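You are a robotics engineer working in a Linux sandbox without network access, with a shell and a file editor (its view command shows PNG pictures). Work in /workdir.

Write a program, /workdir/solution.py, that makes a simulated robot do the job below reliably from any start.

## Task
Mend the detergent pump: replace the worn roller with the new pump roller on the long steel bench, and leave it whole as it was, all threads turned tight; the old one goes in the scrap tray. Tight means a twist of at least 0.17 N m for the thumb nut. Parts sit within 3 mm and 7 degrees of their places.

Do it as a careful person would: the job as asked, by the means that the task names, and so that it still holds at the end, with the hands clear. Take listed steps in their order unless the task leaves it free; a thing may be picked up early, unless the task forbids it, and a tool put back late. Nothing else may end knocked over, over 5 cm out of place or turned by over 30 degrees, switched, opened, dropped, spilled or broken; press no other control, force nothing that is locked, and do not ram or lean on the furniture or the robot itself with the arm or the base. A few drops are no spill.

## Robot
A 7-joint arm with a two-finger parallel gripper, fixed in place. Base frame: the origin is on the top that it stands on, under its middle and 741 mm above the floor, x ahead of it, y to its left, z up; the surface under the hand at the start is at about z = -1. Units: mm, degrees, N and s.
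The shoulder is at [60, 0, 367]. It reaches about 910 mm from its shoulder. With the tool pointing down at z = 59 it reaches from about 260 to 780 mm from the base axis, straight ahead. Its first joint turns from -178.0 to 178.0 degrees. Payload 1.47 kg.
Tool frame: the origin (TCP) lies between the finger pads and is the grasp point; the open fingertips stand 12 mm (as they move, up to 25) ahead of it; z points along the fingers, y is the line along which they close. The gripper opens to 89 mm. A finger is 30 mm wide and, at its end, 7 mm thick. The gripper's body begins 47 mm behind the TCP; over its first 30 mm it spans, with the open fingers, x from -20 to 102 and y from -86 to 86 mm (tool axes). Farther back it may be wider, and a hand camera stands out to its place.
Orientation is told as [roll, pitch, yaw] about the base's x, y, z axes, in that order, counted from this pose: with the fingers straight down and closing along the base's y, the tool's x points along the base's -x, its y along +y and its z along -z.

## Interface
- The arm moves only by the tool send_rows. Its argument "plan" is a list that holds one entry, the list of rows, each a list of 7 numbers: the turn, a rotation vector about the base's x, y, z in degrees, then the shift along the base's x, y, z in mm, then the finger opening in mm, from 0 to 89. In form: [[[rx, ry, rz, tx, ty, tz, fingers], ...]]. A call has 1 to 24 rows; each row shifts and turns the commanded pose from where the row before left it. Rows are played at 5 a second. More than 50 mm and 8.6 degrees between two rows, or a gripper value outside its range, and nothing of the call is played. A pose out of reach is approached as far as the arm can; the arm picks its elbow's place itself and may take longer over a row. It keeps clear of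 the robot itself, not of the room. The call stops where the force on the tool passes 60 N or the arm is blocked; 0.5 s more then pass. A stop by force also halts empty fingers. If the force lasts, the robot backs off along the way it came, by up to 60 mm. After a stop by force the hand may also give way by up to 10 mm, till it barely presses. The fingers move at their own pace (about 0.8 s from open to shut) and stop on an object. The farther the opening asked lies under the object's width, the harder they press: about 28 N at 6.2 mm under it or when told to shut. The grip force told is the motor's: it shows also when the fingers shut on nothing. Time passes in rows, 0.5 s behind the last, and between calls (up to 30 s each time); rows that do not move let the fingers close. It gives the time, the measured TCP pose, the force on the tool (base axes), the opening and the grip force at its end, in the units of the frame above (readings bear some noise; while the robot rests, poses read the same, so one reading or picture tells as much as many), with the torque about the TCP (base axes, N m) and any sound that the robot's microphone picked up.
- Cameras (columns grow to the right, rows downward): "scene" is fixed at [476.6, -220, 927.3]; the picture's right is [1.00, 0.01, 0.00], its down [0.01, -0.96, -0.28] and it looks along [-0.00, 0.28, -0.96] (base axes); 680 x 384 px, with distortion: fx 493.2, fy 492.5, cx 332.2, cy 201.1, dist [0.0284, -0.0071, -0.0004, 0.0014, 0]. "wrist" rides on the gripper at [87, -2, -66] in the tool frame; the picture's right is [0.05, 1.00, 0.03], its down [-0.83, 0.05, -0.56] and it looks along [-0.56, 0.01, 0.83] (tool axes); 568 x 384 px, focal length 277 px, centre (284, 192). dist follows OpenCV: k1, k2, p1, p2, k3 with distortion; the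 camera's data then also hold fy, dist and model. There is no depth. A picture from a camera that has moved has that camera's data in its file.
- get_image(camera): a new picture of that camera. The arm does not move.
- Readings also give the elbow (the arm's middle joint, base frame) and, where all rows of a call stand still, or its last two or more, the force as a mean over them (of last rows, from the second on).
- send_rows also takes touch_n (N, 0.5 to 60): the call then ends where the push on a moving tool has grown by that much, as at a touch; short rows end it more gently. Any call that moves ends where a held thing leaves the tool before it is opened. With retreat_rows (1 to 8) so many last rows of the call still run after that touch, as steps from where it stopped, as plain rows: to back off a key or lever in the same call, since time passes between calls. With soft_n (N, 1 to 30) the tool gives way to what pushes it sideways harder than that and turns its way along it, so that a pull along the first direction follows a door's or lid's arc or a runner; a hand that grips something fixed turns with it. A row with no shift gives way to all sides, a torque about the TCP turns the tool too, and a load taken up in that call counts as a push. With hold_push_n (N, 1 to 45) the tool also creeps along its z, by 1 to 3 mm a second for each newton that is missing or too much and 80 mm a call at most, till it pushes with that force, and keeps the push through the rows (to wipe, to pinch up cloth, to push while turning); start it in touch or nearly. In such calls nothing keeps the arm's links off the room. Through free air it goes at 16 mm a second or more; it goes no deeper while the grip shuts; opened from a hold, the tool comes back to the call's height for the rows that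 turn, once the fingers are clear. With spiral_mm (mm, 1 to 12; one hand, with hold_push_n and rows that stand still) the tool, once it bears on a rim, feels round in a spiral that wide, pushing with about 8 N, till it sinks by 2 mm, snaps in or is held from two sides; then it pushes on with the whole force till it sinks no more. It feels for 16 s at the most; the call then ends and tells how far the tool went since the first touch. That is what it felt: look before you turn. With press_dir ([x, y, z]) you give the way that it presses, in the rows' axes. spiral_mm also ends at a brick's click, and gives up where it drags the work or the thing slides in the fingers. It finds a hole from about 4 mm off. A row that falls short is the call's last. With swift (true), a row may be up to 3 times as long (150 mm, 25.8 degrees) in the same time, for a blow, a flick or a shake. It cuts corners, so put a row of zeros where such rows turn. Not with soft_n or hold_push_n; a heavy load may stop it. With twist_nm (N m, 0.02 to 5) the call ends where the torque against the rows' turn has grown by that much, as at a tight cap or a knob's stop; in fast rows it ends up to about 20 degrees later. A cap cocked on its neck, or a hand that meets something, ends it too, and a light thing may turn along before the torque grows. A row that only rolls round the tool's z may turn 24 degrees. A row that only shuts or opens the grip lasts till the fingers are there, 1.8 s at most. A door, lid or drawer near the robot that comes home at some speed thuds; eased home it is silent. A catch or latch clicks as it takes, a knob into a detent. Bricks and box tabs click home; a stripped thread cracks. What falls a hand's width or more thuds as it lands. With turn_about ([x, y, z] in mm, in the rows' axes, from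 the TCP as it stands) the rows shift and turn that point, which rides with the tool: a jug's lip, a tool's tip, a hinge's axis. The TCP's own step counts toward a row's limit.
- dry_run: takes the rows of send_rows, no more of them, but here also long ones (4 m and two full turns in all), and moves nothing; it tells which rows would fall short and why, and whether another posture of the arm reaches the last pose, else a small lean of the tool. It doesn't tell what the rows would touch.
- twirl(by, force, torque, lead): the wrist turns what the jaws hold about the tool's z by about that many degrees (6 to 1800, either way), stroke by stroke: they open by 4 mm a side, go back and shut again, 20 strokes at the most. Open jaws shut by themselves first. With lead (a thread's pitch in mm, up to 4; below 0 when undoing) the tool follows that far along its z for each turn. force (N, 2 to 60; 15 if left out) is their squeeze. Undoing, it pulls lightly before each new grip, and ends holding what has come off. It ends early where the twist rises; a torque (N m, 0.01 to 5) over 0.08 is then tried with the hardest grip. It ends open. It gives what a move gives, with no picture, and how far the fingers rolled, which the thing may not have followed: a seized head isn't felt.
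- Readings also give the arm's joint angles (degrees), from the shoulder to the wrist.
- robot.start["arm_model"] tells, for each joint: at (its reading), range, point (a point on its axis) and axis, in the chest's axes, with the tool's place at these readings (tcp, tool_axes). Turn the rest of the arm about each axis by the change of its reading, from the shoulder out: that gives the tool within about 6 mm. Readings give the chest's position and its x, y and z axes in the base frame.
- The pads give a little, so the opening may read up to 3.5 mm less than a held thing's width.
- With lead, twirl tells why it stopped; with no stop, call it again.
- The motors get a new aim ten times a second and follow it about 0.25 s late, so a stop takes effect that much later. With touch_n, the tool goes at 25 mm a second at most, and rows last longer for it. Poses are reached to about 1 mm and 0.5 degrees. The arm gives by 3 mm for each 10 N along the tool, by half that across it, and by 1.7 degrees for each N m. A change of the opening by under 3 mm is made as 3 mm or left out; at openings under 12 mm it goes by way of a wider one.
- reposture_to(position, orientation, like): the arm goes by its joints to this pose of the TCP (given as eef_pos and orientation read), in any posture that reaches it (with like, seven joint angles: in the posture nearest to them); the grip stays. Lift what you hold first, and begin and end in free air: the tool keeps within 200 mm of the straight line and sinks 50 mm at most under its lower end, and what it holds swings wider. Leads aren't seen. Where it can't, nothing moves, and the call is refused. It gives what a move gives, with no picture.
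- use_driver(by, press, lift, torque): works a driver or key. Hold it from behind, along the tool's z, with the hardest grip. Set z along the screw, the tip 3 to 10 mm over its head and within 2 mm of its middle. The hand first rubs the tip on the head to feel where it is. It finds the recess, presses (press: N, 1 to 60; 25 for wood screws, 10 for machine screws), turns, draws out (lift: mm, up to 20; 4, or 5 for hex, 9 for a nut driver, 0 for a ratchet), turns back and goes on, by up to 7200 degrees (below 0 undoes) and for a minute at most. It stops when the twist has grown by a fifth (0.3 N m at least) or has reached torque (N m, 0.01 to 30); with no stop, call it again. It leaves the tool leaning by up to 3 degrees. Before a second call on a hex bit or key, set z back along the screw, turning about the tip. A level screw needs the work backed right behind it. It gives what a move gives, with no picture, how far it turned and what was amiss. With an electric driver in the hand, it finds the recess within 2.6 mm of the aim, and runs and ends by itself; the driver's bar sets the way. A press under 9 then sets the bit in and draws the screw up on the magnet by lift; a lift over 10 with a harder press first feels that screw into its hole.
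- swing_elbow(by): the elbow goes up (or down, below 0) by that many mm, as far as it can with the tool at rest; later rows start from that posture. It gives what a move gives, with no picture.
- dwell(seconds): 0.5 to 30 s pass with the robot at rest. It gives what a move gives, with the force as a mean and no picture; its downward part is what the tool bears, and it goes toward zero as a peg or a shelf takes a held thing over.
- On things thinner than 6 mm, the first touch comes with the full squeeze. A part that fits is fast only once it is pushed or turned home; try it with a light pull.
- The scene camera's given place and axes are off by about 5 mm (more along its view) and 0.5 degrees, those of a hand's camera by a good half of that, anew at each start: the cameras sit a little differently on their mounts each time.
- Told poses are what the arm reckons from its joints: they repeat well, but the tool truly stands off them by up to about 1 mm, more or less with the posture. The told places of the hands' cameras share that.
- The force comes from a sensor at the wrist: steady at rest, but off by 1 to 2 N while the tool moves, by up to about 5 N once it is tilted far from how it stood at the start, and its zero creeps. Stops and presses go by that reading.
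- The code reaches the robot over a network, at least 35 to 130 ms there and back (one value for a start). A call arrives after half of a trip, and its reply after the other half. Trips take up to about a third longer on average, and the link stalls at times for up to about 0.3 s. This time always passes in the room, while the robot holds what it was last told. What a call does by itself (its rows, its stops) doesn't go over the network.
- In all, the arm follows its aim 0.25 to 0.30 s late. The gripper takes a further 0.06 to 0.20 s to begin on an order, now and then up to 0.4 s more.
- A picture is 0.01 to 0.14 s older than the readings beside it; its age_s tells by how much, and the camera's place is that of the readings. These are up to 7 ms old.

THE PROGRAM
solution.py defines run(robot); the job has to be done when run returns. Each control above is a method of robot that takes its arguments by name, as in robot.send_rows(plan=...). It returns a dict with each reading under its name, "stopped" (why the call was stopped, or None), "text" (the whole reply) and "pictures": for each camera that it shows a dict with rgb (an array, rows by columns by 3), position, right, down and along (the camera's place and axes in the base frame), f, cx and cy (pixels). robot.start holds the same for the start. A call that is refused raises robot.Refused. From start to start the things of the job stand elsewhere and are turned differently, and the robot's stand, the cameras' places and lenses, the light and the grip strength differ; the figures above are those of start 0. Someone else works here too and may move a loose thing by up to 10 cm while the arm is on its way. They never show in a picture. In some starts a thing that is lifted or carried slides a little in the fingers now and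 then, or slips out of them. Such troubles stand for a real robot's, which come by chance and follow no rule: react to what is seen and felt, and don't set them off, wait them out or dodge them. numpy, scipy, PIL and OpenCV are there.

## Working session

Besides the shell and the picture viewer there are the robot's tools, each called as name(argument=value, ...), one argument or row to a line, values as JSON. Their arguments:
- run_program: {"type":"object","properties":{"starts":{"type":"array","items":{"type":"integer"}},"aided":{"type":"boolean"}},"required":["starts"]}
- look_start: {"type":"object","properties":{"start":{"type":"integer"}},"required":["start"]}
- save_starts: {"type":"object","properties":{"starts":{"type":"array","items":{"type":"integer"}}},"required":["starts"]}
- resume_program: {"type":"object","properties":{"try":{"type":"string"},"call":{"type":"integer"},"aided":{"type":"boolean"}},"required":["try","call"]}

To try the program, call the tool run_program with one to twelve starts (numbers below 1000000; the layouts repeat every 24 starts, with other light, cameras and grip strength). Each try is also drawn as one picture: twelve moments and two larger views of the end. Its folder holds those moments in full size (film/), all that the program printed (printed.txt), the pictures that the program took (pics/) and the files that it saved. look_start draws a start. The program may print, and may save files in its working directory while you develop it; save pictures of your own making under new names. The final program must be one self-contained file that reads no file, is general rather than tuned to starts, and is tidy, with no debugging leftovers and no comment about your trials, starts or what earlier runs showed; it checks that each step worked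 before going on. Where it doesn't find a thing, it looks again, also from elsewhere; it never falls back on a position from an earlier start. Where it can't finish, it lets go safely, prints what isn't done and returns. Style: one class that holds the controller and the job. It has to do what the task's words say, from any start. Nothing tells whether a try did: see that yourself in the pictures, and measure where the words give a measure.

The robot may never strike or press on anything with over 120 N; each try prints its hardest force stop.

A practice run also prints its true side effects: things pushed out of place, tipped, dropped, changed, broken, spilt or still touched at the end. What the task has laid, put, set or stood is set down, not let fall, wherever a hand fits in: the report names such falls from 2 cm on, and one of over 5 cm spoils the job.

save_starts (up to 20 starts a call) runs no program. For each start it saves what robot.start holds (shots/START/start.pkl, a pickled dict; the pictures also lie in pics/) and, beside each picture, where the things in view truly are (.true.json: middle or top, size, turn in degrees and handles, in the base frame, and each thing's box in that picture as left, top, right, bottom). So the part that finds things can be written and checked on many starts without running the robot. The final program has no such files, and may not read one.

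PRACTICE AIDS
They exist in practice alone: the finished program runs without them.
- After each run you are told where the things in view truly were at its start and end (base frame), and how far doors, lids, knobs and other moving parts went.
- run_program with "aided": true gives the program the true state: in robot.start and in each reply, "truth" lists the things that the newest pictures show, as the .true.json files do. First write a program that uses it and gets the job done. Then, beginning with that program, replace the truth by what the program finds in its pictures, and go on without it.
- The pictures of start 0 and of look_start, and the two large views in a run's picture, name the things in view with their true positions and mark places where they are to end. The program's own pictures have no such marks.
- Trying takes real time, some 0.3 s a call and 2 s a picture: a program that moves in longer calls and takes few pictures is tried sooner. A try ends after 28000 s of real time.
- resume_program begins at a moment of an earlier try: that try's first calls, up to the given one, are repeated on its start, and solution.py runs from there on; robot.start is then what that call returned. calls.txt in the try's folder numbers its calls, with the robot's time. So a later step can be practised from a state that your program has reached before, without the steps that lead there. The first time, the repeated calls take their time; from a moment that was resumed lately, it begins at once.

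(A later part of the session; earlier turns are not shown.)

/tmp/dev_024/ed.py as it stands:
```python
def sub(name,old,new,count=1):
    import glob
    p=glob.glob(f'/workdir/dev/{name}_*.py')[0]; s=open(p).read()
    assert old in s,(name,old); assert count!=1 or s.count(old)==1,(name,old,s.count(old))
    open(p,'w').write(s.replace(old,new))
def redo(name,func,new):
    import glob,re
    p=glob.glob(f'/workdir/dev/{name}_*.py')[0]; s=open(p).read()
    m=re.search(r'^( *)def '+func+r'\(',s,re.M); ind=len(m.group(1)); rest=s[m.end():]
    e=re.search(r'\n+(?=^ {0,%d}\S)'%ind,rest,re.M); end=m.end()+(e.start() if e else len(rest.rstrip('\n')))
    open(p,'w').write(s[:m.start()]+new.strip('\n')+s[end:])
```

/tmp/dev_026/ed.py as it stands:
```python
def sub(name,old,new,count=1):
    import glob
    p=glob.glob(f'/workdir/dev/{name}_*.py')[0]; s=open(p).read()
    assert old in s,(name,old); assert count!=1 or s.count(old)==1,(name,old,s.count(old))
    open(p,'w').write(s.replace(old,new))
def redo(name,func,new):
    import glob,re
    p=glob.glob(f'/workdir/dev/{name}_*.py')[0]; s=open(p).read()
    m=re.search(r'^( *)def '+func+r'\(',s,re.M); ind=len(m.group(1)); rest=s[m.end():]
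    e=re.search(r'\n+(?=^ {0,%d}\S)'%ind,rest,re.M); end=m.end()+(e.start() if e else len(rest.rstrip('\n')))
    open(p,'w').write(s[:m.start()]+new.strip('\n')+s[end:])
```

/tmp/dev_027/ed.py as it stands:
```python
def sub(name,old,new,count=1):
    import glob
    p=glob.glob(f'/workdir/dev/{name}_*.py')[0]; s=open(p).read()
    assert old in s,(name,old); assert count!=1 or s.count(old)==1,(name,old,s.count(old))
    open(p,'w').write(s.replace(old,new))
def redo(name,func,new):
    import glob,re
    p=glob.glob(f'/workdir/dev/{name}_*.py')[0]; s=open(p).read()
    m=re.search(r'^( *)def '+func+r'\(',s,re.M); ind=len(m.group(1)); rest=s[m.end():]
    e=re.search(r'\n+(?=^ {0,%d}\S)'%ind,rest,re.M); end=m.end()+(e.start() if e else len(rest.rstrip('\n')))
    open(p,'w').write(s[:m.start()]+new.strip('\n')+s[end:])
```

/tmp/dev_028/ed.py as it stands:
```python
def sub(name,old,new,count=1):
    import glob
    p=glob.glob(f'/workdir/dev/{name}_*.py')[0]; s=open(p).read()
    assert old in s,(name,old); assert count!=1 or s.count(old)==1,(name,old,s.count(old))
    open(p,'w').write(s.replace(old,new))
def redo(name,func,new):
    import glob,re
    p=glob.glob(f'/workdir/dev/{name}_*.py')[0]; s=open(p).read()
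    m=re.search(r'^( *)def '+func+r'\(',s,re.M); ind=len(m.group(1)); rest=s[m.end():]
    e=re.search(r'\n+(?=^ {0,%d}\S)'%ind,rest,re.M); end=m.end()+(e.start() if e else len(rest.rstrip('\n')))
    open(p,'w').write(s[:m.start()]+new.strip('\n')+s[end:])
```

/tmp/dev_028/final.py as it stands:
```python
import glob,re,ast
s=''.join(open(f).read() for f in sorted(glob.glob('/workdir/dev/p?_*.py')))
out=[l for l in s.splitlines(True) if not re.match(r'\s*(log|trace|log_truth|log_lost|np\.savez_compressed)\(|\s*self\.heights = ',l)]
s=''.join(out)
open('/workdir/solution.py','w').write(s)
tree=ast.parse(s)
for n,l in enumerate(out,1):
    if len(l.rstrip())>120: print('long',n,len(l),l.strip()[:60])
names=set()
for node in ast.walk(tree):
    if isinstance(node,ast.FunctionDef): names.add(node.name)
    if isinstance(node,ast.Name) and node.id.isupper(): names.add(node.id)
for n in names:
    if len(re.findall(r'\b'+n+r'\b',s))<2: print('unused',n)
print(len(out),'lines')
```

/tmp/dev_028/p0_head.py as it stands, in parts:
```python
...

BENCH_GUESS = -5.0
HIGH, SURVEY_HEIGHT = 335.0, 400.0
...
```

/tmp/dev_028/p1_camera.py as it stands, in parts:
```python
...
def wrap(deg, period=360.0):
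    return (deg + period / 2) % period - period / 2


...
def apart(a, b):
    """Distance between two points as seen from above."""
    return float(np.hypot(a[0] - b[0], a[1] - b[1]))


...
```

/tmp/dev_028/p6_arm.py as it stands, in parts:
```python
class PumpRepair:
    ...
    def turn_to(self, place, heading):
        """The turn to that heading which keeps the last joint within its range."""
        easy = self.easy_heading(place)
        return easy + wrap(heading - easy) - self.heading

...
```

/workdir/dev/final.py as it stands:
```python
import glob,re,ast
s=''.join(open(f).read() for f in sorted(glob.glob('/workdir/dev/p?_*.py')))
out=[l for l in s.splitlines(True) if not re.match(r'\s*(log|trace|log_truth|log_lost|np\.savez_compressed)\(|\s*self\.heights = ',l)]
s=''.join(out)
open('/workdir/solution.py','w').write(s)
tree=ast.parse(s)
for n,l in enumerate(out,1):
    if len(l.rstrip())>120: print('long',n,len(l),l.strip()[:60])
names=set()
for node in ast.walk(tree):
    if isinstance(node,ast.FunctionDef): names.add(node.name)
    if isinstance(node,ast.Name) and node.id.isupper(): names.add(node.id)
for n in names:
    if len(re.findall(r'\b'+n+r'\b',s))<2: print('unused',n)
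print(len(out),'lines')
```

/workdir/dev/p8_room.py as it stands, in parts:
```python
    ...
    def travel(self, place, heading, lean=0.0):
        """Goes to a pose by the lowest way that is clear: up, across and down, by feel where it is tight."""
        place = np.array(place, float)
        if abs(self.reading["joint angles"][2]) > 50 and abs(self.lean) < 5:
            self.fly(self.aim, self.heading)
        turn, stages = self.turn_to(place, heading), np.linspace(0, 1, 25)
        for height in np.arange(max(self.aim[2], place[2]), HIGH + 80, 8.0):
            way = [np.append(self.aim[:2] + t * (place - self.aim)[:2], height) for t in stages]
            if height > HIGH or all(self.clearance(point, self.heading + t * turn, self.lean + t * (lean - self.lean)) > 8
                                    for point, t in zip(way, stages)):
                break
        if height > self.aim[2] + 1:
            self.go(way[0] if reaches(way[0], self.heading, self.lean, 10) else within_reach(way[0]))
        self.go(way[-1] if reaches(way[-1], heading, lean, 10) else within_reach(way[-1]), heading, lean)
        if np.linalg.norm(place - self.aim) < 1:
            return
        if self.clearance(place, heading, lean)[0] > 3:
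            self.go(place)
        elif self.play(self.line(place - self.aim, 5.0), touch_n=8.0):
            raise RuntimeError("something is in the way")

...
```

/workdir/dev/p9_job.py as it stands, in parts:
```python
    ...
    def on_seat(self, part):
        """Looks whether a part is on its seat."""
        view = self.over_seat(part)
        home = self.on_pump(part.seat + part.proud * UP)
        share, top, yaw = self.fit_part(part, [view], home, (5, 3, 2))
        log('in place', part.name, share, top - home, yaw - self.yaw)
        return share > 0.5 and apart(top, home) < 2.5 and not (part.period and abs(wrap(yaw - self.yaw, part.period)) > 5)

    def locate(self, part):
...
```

```bash
cd /workdir; for d in runs/028_*; do echo "$d: $(cat $d/printed.txt | head -2)"; grep -hE "MISHAP|turn up|SLID" $d/log.txt | cut -c1-140; grep -h "^tighten" $d/log.txt | sed -E 's/.*, ([-0-9.]+, [-0-9.]+, [-0-9.]+)\] \[.*/   \1/' | tr '\n' ';'; echo; done
```

```text
runs/028_start53: 
   0.14, 0.3, 0.36;   0.18, 0.29, 0.37;
runs/028_start60: 
SLID @153
SLID @315
SLID @328
MISHAP refit the cover did not go into its place [510.0, 311.7, 127.8] 19.6 @328
SLID @472
SLID @477
   0.21, 0.27, 0.27;   0.2, 0.22, 0.3;
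runs/028_start61: 
   0.1, 0.22, 0.3;   0.15, 0.27, 0.27;
runs/028_start62: 
   0.22, 0.26, 0.27;   0.17, 0.27, 0.27;
runs/028_start63: 
   0.15, 0.27, 0.31;   0.14, 0.26, 0.27;
runs/028_start64: 
   0.16, 0.27, 0.29;   0.02, 0.22, 0.3;
runs/028_start65: 
SLID @296
MISHAP refit a move was stopped in row 4: the held thing left the tool; the commanded pose is now the measured one [293.1, 352.2, 208.9] 0.0
   0.11, 0.36, 0.22;   0.12, 0.24, 0.37;
runs/028_start66: 
   0.17, 0.3, 0.26;   0.19, 0.28, 0.26;
runs/028_start67: 
MISHAP set_aside a move was stopped in row 2: the held thing left the tool; the commanded pose is now the measured one [274.2, 554.3, 190.8]
   0.22, 0.29, 0.35;   0.25, 0.23, 0.29;
runs/028_start68: 
   0.21, 0.3, 0.35;   0.16, 0.26, 0.35;
runs/028_start69: 
   0.16, 0.25, 0.36;   0.21, 0.26, 0.27;
runs/028_start70: 
   0.13, 0.28, 0.26;   0.23, 0.27, 0.29;
```

```bash
cd /workdir && for s in 65 67; do grep -A12 MISHAP runs/028_start$s/log.txt | cut -c1-170; echo; done; python3 - <<'E'
exec(open('/workdir/dev/ed.py').read())
sub('p8','''        turn, stages = self.turn_to(place, heading), np.linspace(0, 1, 25)
''','''        turn, tip, stages = self.turn_to(place, heading), lean - self.lean, np.linspace(0, 1, 25)
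''')
sub('p8','self.lean + t * (lean - self.lean)) > 8','self.lean + t * tip) > 8')
sub('p9','''        return share > 0.5 and apart(top, home) < 2.5 and not (part.period and abs(wrap(yaw - self.yaw, part.period)) > 5)
''','''        askew = wrap(yaw - self.yaw, part.period) if part.period else 0.0
        return share > 0.5 and apart(top, home) < 2.5 and abs(askew) <= 5
''')
E
python3 dev/final.py
```

```text
MISHAP refit a move was stopped in row 4: the held thing left the tool; the commanded pose is now the measured one [293.1, 352.2, 208.9] 0.0 @330
truth [('pump cover', (291.0, 346.0, 32.0), 0)] @335
see cover [291.0, 347.37, -2.42] [0.69] @342
see cover [140.58, 477.2, -2.42] [0.0] @342
see cover [88.33, 367.95, -2.42] [0.12] @342
see cover [170.66, 423.37, -2.42] [0.17] @342
see cover [574.41, 73.45, -2.42] [0.23] @342
see cover [13.91, 545.28, -2.42] [0.0] @342
see cover [89.91, 554.78, -2.42] [0.0] @342
see cover [26.58, 265.03, -2.42] [0.22] @342
see cover [454.08, 429.7, -2.42] [0.0] @342
see cover [48.75, 331.53, -2.42] [0.23] @342
see cover [18.66, 323.62, -2.42] [0.29] @342

MISHAP set_aside a move was stopped in row 2: the held thing left the tool; the commanded pose is now the measured one [274.2, 554.3, 190.8] 0.0 @160
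truth [('pump cover', (273.0, 553.0, 71.0), 0)] @165
pump 0.52 [273.2, 553.4] 51.75 @169
pump 0.52 [273.19, 553.4] 51.75 @169
in place cover 0.83 [0.39, -0.26, -0.0] 0.16 @169
pump 0.71 [273.6, 553.27] 52.24 @172
pump 0.7 [273.61, 553.28] 52.26 @172
  true hold pump cover [0.16, 0.25, 46.6] tilt 0 lean 0 turn [0] @179
grip cover [0.25, -0.0, 11.6, 0.04] 0.81 [-0.13, -0.21, -0.0, 0.0, -0.3] 0.86 [-0.29, -0.15, 0.46, 0.42, -0.4] @179
pose room 35.0 [-107.07, -214.49, 68.87] 9.87 0.04 @180
seat cover [0.07, 0.23, 0.17] @185
pump 0.76 [272.75, 553.32] 51.7 @191
pump 0.75 [272.76, 553.33] 51.7 @191

unused __init__
1595 lines
```

```bash
cd /workdir && cat dev/p2_edges.py; sed -n 1,90p dev/p3_models.py; cat dev/p4_find.py
```

```text
# ---------------------------------------------------------------- outlines and their fit
# An outline has a row for each edge point: place, tangent, outward direction, channel,
# polarity (1: the channel is higher inside, -1: lower, 0: either) and whether it shows.

def edge_rows(place, tangent, outward, channel, polarity, shows=True):
    rows = np.empty((len(place), 12))
    rows[:, 0:3], rows[:, 3:6], rows[:, 6:9] = place, tangent, outward
    rows[:, 9], rows[:, 10], rows[:, 11] = channel, polarity, shows
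    return rows


def rim(centre, radius, channel, polarity, count=32):
    angle = np.arange(count) * 2 * np.pi / count
    c, s, zero = np.cos(angle), np.sin(angle), np.zeros(count)
    outward = np.stack([c, s, zero], 1)
    return edge_rows(centre + radius * outward, np.stack([-s, c, zero], 1), outward, channel, polarity)


def flanks(top, radius, height, eye, channel, polarity, count=6):
    towards = (eye - top)[:2]
    spread = np.arccos(min(1.0, radius / max(np.hypot(*towards), 1e-6)))
    angle = np.repeat(np.arctan2(towards[1], towards[0]) + np.array([-spread, spread]), count)
    outward = np.stack([np.cos(angle), np.sin(angle), 0 * angle], 1)
    drop = np.tile(np.linspace(0.1, 0.9, count), 2)[:, None] * height * UP
    return edge_rows(top + radius * outward - drop, UP, outward, channel, polarity, spread > 1.1)


def drum(radius, height, bevel, eye, channel, polarity, foot=True):
    """A cylinder that hangs from the origin: its top rim, its flanks and the near side of its foot."""
    upper = rim(-bevel * UP, radius - bevel, channel, polarity)
    lower = rim((bevel - height) * UP, radius - bevel, channel, polarity)
    sight = unit(eye - upper[:, :3])
    facing = np.sum(sight * upper[:, 6:9], 1)
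    grazing = bevel * unit(upper[:, 6:9] * sight[:, 2:] - np.outer(facing, UP))
    near = facing > 0.12
    upper[:, :3] += np.where(near[:, None], bevel * UP, grazing)
    upper[near, 9:11] = LIGHT, 1
    upper[:, 11] = near | (facing < 0.0)
    lower[:, :3] += grazing
    lower[:, 11] = near & foot
    return np.vstack([upper, lower, flanks(0 * UP, radius, height, eye, channel, polarity)])


def slab(low, high, fillet, eye, channel, polarity, count=16):
    """The silhouette of a box with rounded edges, without its lower edges."""
    low, high = np.array(low, float) + fillet, np.array(high, float) - fillet
    rows = []
    for along in range(3):
        a, b = (along + 1) % 3, (along + 2) % 3
        for side_a, side_b in ((1, 1), (1, -1), (-1, 1), (-1, -1)):
            side = np.zeros(3)
            side[a], side[b] = side_a, side_b
            if side[2] < 0:
                continue
            place = np.tile(np.where(side > 0, high, low), (count if along < 2 else count // 3, 1))
            place[:, along] = np.linspace(low[along] + 1, high[along] - 1, len(place))
            sight = place[0] - eye
            outward = np.zeros(3)
            outward[a], outward[b] = -sight[b], sight[a]
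            outward = unit(outward * np.sign(outward @ side))
            shows = outward[a] * side_a > 0 and outward[b] * side_b > 0
            rows.append(edge_rows(place + fillet * outward, np.eye(3)[along], outward, channel, polarity, shows))
    return np.vstack(rows)


def placed(model, view, origin, axes, scale):
    """A model's outline in the base frame, as that view would see it."""
    rows = model(axes.T @ (view["eye"] - origin) / scale)
    rows[:, :9] = (rows[:, :9].reshape(-1, 3) @ axes.T).reshape(-1, 9)
    rows[:, :3] = origin + scale * rows[:, :3]
    return rows


def image_normals(view, rows):
    pixels = project(view, rows[:, :3])
    tangent = unit(project(view, rows[:, :3] + 0.1 * rows[:, 3:6]) - pixels)
    normal = tangent[:, ::-1] * [1, -1]
    outward = project(view, rows[:, :3] + 0.1 * rows[:, 6:9]) - pixels
    return pixels, normal * np.where(np.sum(normal * outward, 1) < 0, -1, 1)[:, None]


def edge_strength(view, rows, pixels, normal):
    """The step of each row's channel across the edge, and the step that counts as a clear one."""
    inner = sample(view["channels"], pixels - 0.8 * normal)
    outer = sample(view["channels"], pixels + 0.8 * normal)
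    step = np.where(rows[:, 9] == BLUE, (inner - outer)[..., 1], (inner - outer)[..., 0])
    step = np.where(rows[:, 10] == 0, np.abs(step), step * rows[:, 10])
    return step, (2.5 + 0.02 * (inner + outer)[..., 0]) * np.where(rows[:, 9] == FAINT, 0.5, 1.0)


def match_edges(view, rows, span):
    """For each row the nearby edge in the picture (span in pixels), its normal and a weight."""
    pixels, normal = image_normals(view, rows)
    offsets = np.arange(-span - 0.5, span + 0.6, 0.5)
    step, clear = edge_strength(view, rows, pixels + offsets[:, None, None] * normal, normal)
    peak = (step[1:-1] >= step[:-2]) & (step[1:-1] >= step[2:])
    merit = np.sqrt(np.maximum(step / clear, 0))[1:-1] * peak
    best = np.argmax(merit * np.exp(-0.5 * (offsets[1:-1, None] / (0.7 * span)) ** 2), 0)
    index = np.arange(len(rows))
    before, here, after = (step[best + k, index] for k in range(3))
    shift = np.clip(0.5 * (after - before) / np.maximum(2 * here - before - after, 1e-6), -1, 1)
    found = pixels + (offsets[best + 1] + 0.5 * shift)[:, None] * normal
    visible = (rows[:, 11] > 0) & in_sight(view, pixels)
    weight = np.clip(merit[best, index] ** 2 - 0.5, 0, 1) * visible * in_sight(view, found)
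    return found, normal, weight, visible


def fit(scene, guess, spread, spans=(6, 3, 2), prior=None):
    """Fits the parameters of scene(x), a list of (view, outline), to the pictures' edges.

    Returns them, and for each outline the share of its visible points that lie on an edge.
    """
    x = np.array(guess, float)
    prior = x.copy() if prior is None else np.asarray(prior, float)
    spread = np.asarray(spread, float)

    def misses(at):
        pixels = np.vstack([project(view, rows[:, :3]) for view, rows in scene(at)])
        return np.sum((pixels - found) * normal, 1)

    for span in spans:
        matches = [match_edges(view, rows, span) for view, rows in scene(x)]
        found, normal, weight, visible = (np.concatenate(part) for part in zip(*matches))
        miss = misses(x)
        slope = np.stack([(misses(x + 1e-3 * step) - miss) / 1e-3 for step in np.diag(spread)], 1)
        change = np.zeros(len(x))
        for tolerance in np.geomspace(0.6 * span, 0.2 * span, 8):
            trust = weight / (1 + ((miss + slope @ change) / tolerance) ** 2) ** 2
            change = -np.linalg.solve(slope.T @ (trust[:, None] * slope) + np.eye(len(x)),
                                      slope.T @ (trust * miss) + (x - prior) / spread)
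        x += change * spread
    cuts = np.cumsum([len(match[2]) for match in matches])[:-1]
    good = np.split(weight * (np.abs(misses(x)) < 1.0), cuts)
    return x, [g.sum() / max(v.sum(), 12) for g, v in zip(good, np.split(visible, cuts))]


def agreed(shares):
    """The share that two views at least, and half of them, bear out."""
    return sorted(shares)[-min(len(shares), max(2, len(shares) // 2))]


# ---------------------------------------------------------------- the things' outlines
# A loose part has its origin in the middle of its top face.

def moved(model, origin):
    def outline(eye):
        rows = model(eye - origin)
        rows[:, :3] += origin
        return rows
    return outline


def pin_place(angle, z):
    return rz(angle) @ np.array([PIN_CIRCLE, 0.0, z])


def base_outline(eye):
    rows = slab(BASE_LOW, BASE_HIGH, 4.2, eye, BLUE, 1)
    rows[rows[:, 2] < 8, 11] = 0
    return np.vstack([rows, rim(WELL_TOP * UP, WELL_RADIUS, BLUE, -1)])


def posts_outline(eye):
    return np.vstack([flanks(np.array([x, 0, POST_TOP - 2]), POST_RADIUS, 42, eye, LIGHT, -1, 8)
                      for x in (-STUD_X, STUD_X)])


def nut_outline(eye):
    return np.vstack([drum(NUT_RADIUS, NUT_HEAD, 0.95, eye, LIGHT, -1), rim(0 * UP, NUT_BORE, LIGHT, -1, 16)])


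def knob_outline(eye):
    return drum(KNOB_RADIUS, KNOB_HEIGHT - 1, 0.0, eye, LIGHT, -1)


def cover_outline(eye):
    rows = [knob_outline(eye), rim(-KNOB_HEIGHT * UP, COVER_RADIUS, FAINT, 0)]
    for x in (-STUD_X, STUD_X):
        middle = np.array([x, 0.0, -KNOB_HEIGHT])
        ear = rim(middle, EAR_RADIUS, FAINT, 0)
        ear[:, 11] = np.hypot(ear[:, 0], ear[:, 1]) > COVER_RADIUS + 5
        hole = rim(middle, EAR_BORE, FAINT, 0, 16)
        rows += [ear, hole]
    return np.vstack(rows)


def retainer_outline(eye):
    rows = [drum(HUB_RADIUS, HUB_HEIGHT, 0.8, eye, BLUE, -1, foot=False)]
    for angle in PIN_ANGLES:
        middle = pin_place(angle, -HUB_HEIGHT)
        ring = rim(middle, EYE_RADIUS, BLUE, -1, 24)
        ring[:, 11] = ring[:, 6:8] @ unit(middle[:2]) > -0.7
        near = np.sum((eye - ring[:, :3]) * ring[:, 6:9], 1) > 0
        ring[near, 2] -= 2.65
        rows += [ring, rim(middle, EYE_BORE, BLUE, 1, 12)]
    return np.vstack(rows)


def roller_outline(eye):
    return np.vstack([drum(ROLLER_RADIUS, ROLLER_HEIGHT - 1.3, 0.1, eye, LIGHT, 0),
                      rim(0 * UP, ROLLER_BORE, LIGHT, -1, 16)])


def upturned_nut_outline(eye):
    step = NUT_HEIGHT - NUT_HEAD
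    head = moved(lambda at: drum(NUT_RADIUS, NUT_HEAD, 0.95, at, LIGHT, -1), -step * UP)
    return np.vstack([head(eye), drum(NUT_COLLAR, step, 0.5, eye, FAINT, 0), rim(0 * UP, NUT_BORE, LIGHT, -1, 16)])


def lying_outline(drums, polarity, tip):
    """A stack of cylinders (radius, from, to), the uppermost first, tipped over towards x by that angle."""
    axes = rotation([0, tip, 0])

    def outline(eye):
        eye, rows = axes.T @ eye, []
        for index, (radius, low, high) in enumerate(drums):
            rows.append(flanks(high * UP, radius, high - low, eye, LIGHT, polarity, int((high - low) / 2)))
            for end, way in ((low, -1), (high, 1))[:1 if index else 2]:
                ring = rim((end - 0.3 * way) * UP, radius - 0.5, LIGHT, polarity)
                ring[:, 11] = (np.sum((eye - ring[:, :3]) * ring[:, 6:9], 1) > 0) != (way * (eye[2] - end) > 0)
                ring[:, 8] = way
                rows.append(ring)
        rows = np.vstack(rows)
        rows[:, :9] = (rows[:, :9].reshape(-1, 3) @ axes.T).reshape(-1, 9)
        return rows
    return outline


def tray_outline(eye):

# ---------------------------------------------------------------- finding things by colour

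def colour_maps(view):
    """How much of each colour a pixel has (0 to 1), with the colour cast taken out."""
    log = np.log(view["rgb"] + 5.0)
    light = log.mean(2)
    plain = (light > np.percentile(light, 35)) & (np.ptp(log, axis=2) < 0.45)
    log -= np.median(log[plain] if plain.sum() > 500 else log.reshape(-1, 3), axis=0)
    r, g, b = np.moveaxis(log, 2, 0)
    around = cv2.medianBlur(view["channels"][..., LIGHT].astype(np.uint8), 41)
    return {
        "blue": ramp(b - r, 0.35, 0.65),
        "red": ramp(r - g, 0.55, 0.8) * ramp((g - b) - 0.45 * (r - g), 0.15, 0.0),
        "orange": ramp(r - b, 0.45, 0.8) * ramp(r - g, 0.3, 0.45) * ramp((g - b) - 0.3 * (r - g), -0.1, 0.05),
        "brown": ramp(g, -0.4, -0.7) * ramp(r - b, 0.2, 0.35) * ramp(g - b, 0.05, 0.15) * ramp(r - g, 0.7, 0.5),
        "white": ramp(light - np.log(around + 5.0), 0.0, 0.3) * ramp(np.ptp(log, axis=2), 0.35, 0.2),
        "black": ramp(log.max(2), -0.4, -0.8) * ramp(np.ptp(log, axis=2), 0.6, 0.35),
    }


def pump_candidates(view, centre, half):
    """Rough places of the pump in a picture from afar: (score, origin, yaw), the best first."""
    colours, step = colour_maps(view), 5.0

    def layer(name, z):
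        return sample(colours[name], project(view, ground_grid(centre, half, step, z)))

    grid = ground_grid(centre, half, step, BENCH_GUESS)
    top = layer("blue", BENCH_GUESS + BASE_HIGH[2])
    around = np.minimum(top, layer("blue", BENCH_GUESS))
    black = cv2.dilate(cv2.blur(layer("black", BENCH_GUESS + NUT_TOP - 6), (3, 3)), np.ones((2, 2)))
    tray = cv2.dilate(cv2.blur(layer("red", BENCH_GUESS + 15), (13, 13)), np.ones((41, 41)))
    cells = ground_grid((0, 0), 170, step, 0)
    yaws, scores = np.arange(0, 360, 7.5), []
    for yaw in yaws:
        x, y, _ = np.moveaxis(cells @ rz(yaw), 2, 0)
        beyond = np.maximum(np.abs(x) - BASE_HIGH[0], np.maximum(y - BASE_HIGH[1], BASE_LOW[1] - y))
        knobs = np.hypot(np.minimum(np.abs(x), np.abs(np.abs(x) - STUD_X)), y) < 6
        terms = ((top, (beyond < -2) & (np.hypot(x, y) > 46), 1.0), (top, np.hypot(x, y) < 30, -0.3),
                 (around, (beyond > 4) & (beyond < 22), -1.0), (black, knobs, 0.5),
                 (tray, np.hypot(x - 155, y) < 12, 0.25))
        scores.append(sum(cv2.filter2D(image, -1, (gain * mask / mask.sum()).astype(np.float32))
                          for image, mask, gain in terms))
    best, turn = np.max(scores, 0), np.argmax(scores, 0)
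    best[np.hypot(grid[..., 0], grid[..., 1]) > 800] = 0
    peaks = np.argwhere((best == ndimage.maximum_filter(best, 25)) & (best > 0.6))
    return sorted(((best[i, j], grid[i, j], yaws[turn[i, j]]) for i, j in peaks), key=lambda c: -c[0])



def seen_colour(views, colour, grid):
    """How much of that colour the views agree to see at each point of a level grid."""
    layers = []
    for view in views:
        pixels = project(view, grid)
        layers.append(np.ma.array(sample(colour_maps(view)[colour], pixels), mask=~in_sight(view, pixels)))
    return np.ma.median(np.ma.stack(layers), axis=0).filled(0).astype(np.float32)


def colour_spots(views, colour, centre, half, radius):
    """Places at the level of centre where a patch of that colour and size shows, the clearest first."""
    step = radius / 6
    grid = ground_grid(centre, half, step, centre[2])
    distance = np.linalg.norm(ground_grid((0, 0), 2 * radius, step, 0), axis=2) / radius
    inside, outside = distance < 1, (distance > 1.4) & (distance < 2)
    score = cv2.filter2D(seen_colour(views, colour, grid), -1, inside / inside.sum() - outside / outside.sum())
    peaks = np.argwhere((score == ndimage.maximum_filter(score, 13)) & (score > 0.12))
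    return [grid[i, j] for i, j in sorted(peaks, key=lambda peak: -score[tuple(peak)])]
```

```bash
cd /workdir && python3 - <<'E'
import re
for f in ('dev/p4_find.py','dev/p5_map.py'):
    s=open(f).read()
    s=re.sub(r'(?<![.\w])log\b(?!\()','tones',s).replace('\n\n\n\n','\n\n\n')
    open(f,'w').write(s)
E
python3 dev/final.py; grep -nE "\blog\b|trace|truth|open\(|savez" solution.py; python3 - <<'E'
s=open('/workdir/solution.py').read()
print(s.count('\n\n\n\n'))
import re
print([m.group(0) for m in re.finditer(r'[^\n]*[^\n]\n\n# ---.*',s)])
E
sed -n 44,54p solution.py; python3 -c "import solution"
```

```text
unused __init__
1594 lines
483:    tones = np.log(view["rgb"] + 5.0)
494:        "white": ramp(light - np.log(around + 5.0), 0.0, 0.3) * ramp(np.ptp(tones, axis=2), 0.35, 0.2),
552:    tones = cv2.GaussianBlur(np.log(view["rgb"] + 20), (0, 0), 0.8)
0
['CELL, PRESS = 3.0, 3.8\n\n# ---------------------------------------------------------------- geometry and cameras', '                     PIN_TOP - ROLLER_TOP, depth=10.0, period=120, discs=eyes)\n\n# ---------------------------------------------------------------- finding things by colour']
LEVELS = np.arange(-10.0, 300.0, 10.0)
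SEEN = 0.65
TIGHT = 0.26
TRIES = 4
CELL, PRESS = 3.0, 3.8

# ---------------------------------------------------------------- geometry and cameras

def rz(deg):
    c, s = np.cos(np.radians(deg)), np.sin(np.radians(deg))
    return np.array([[c, -s, 0.0], [s, c, 0.0], [0.0, 0.0, 1.0]])
```

```bash
cd /workdir && python3 - <<'E'
s=open('dev/p0_head.py').read()
i=s.index('BENCH_GUESS = ')
s=s[:i]+'''BENCH_GUESS = -5.0                      # the bench's height until it is measured
HIGH, SURVEY_HEIGHT = 335.0, 400.0      # heights of the TCP for crossing the bench and for mapping it
LEANS = (*range(0, 33, 4), -8, -16)     # leans of the tool for a grasp, the preferred first
LEAN_BACK, LEAN_OUT = -25.0, 45.0       # leans at which a toppled part is taken and set down
CELL, BARE = 3.0, -100.0                # the map's cell size, and its height for an empty cell
LEVELS = np.arange(-10.0, 300.0, 10.0)  # heights over the bench at which the room is charted
SEEN = 0.65                             # the share of an outline that has to show in a search
PRESS = 3.8                             # how far the hand bears down on a nut to keep the pump still
TIGHT = 0.26                            # 0.17 N m and a margin for the sensor's noise
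TRIES = 4                               # attempts at each step

'''
open('dev/p0_head.py','w').write(s)
s=open('dev/p4_find.py').read()
if not s.startswith('\n\n'): open('dev/p4_find.py','w').write('\n'+s)
E
python3 dev/final.py; python3 -c "import solution"; rm -rf /tmp/dev_029; cp -r dev /tmp/dev_029; md5sum solution.py
```

```text
unused __init__
1596 lines
acc791a63871a6b6c0b3b9b167e0b31b  solution.py
```

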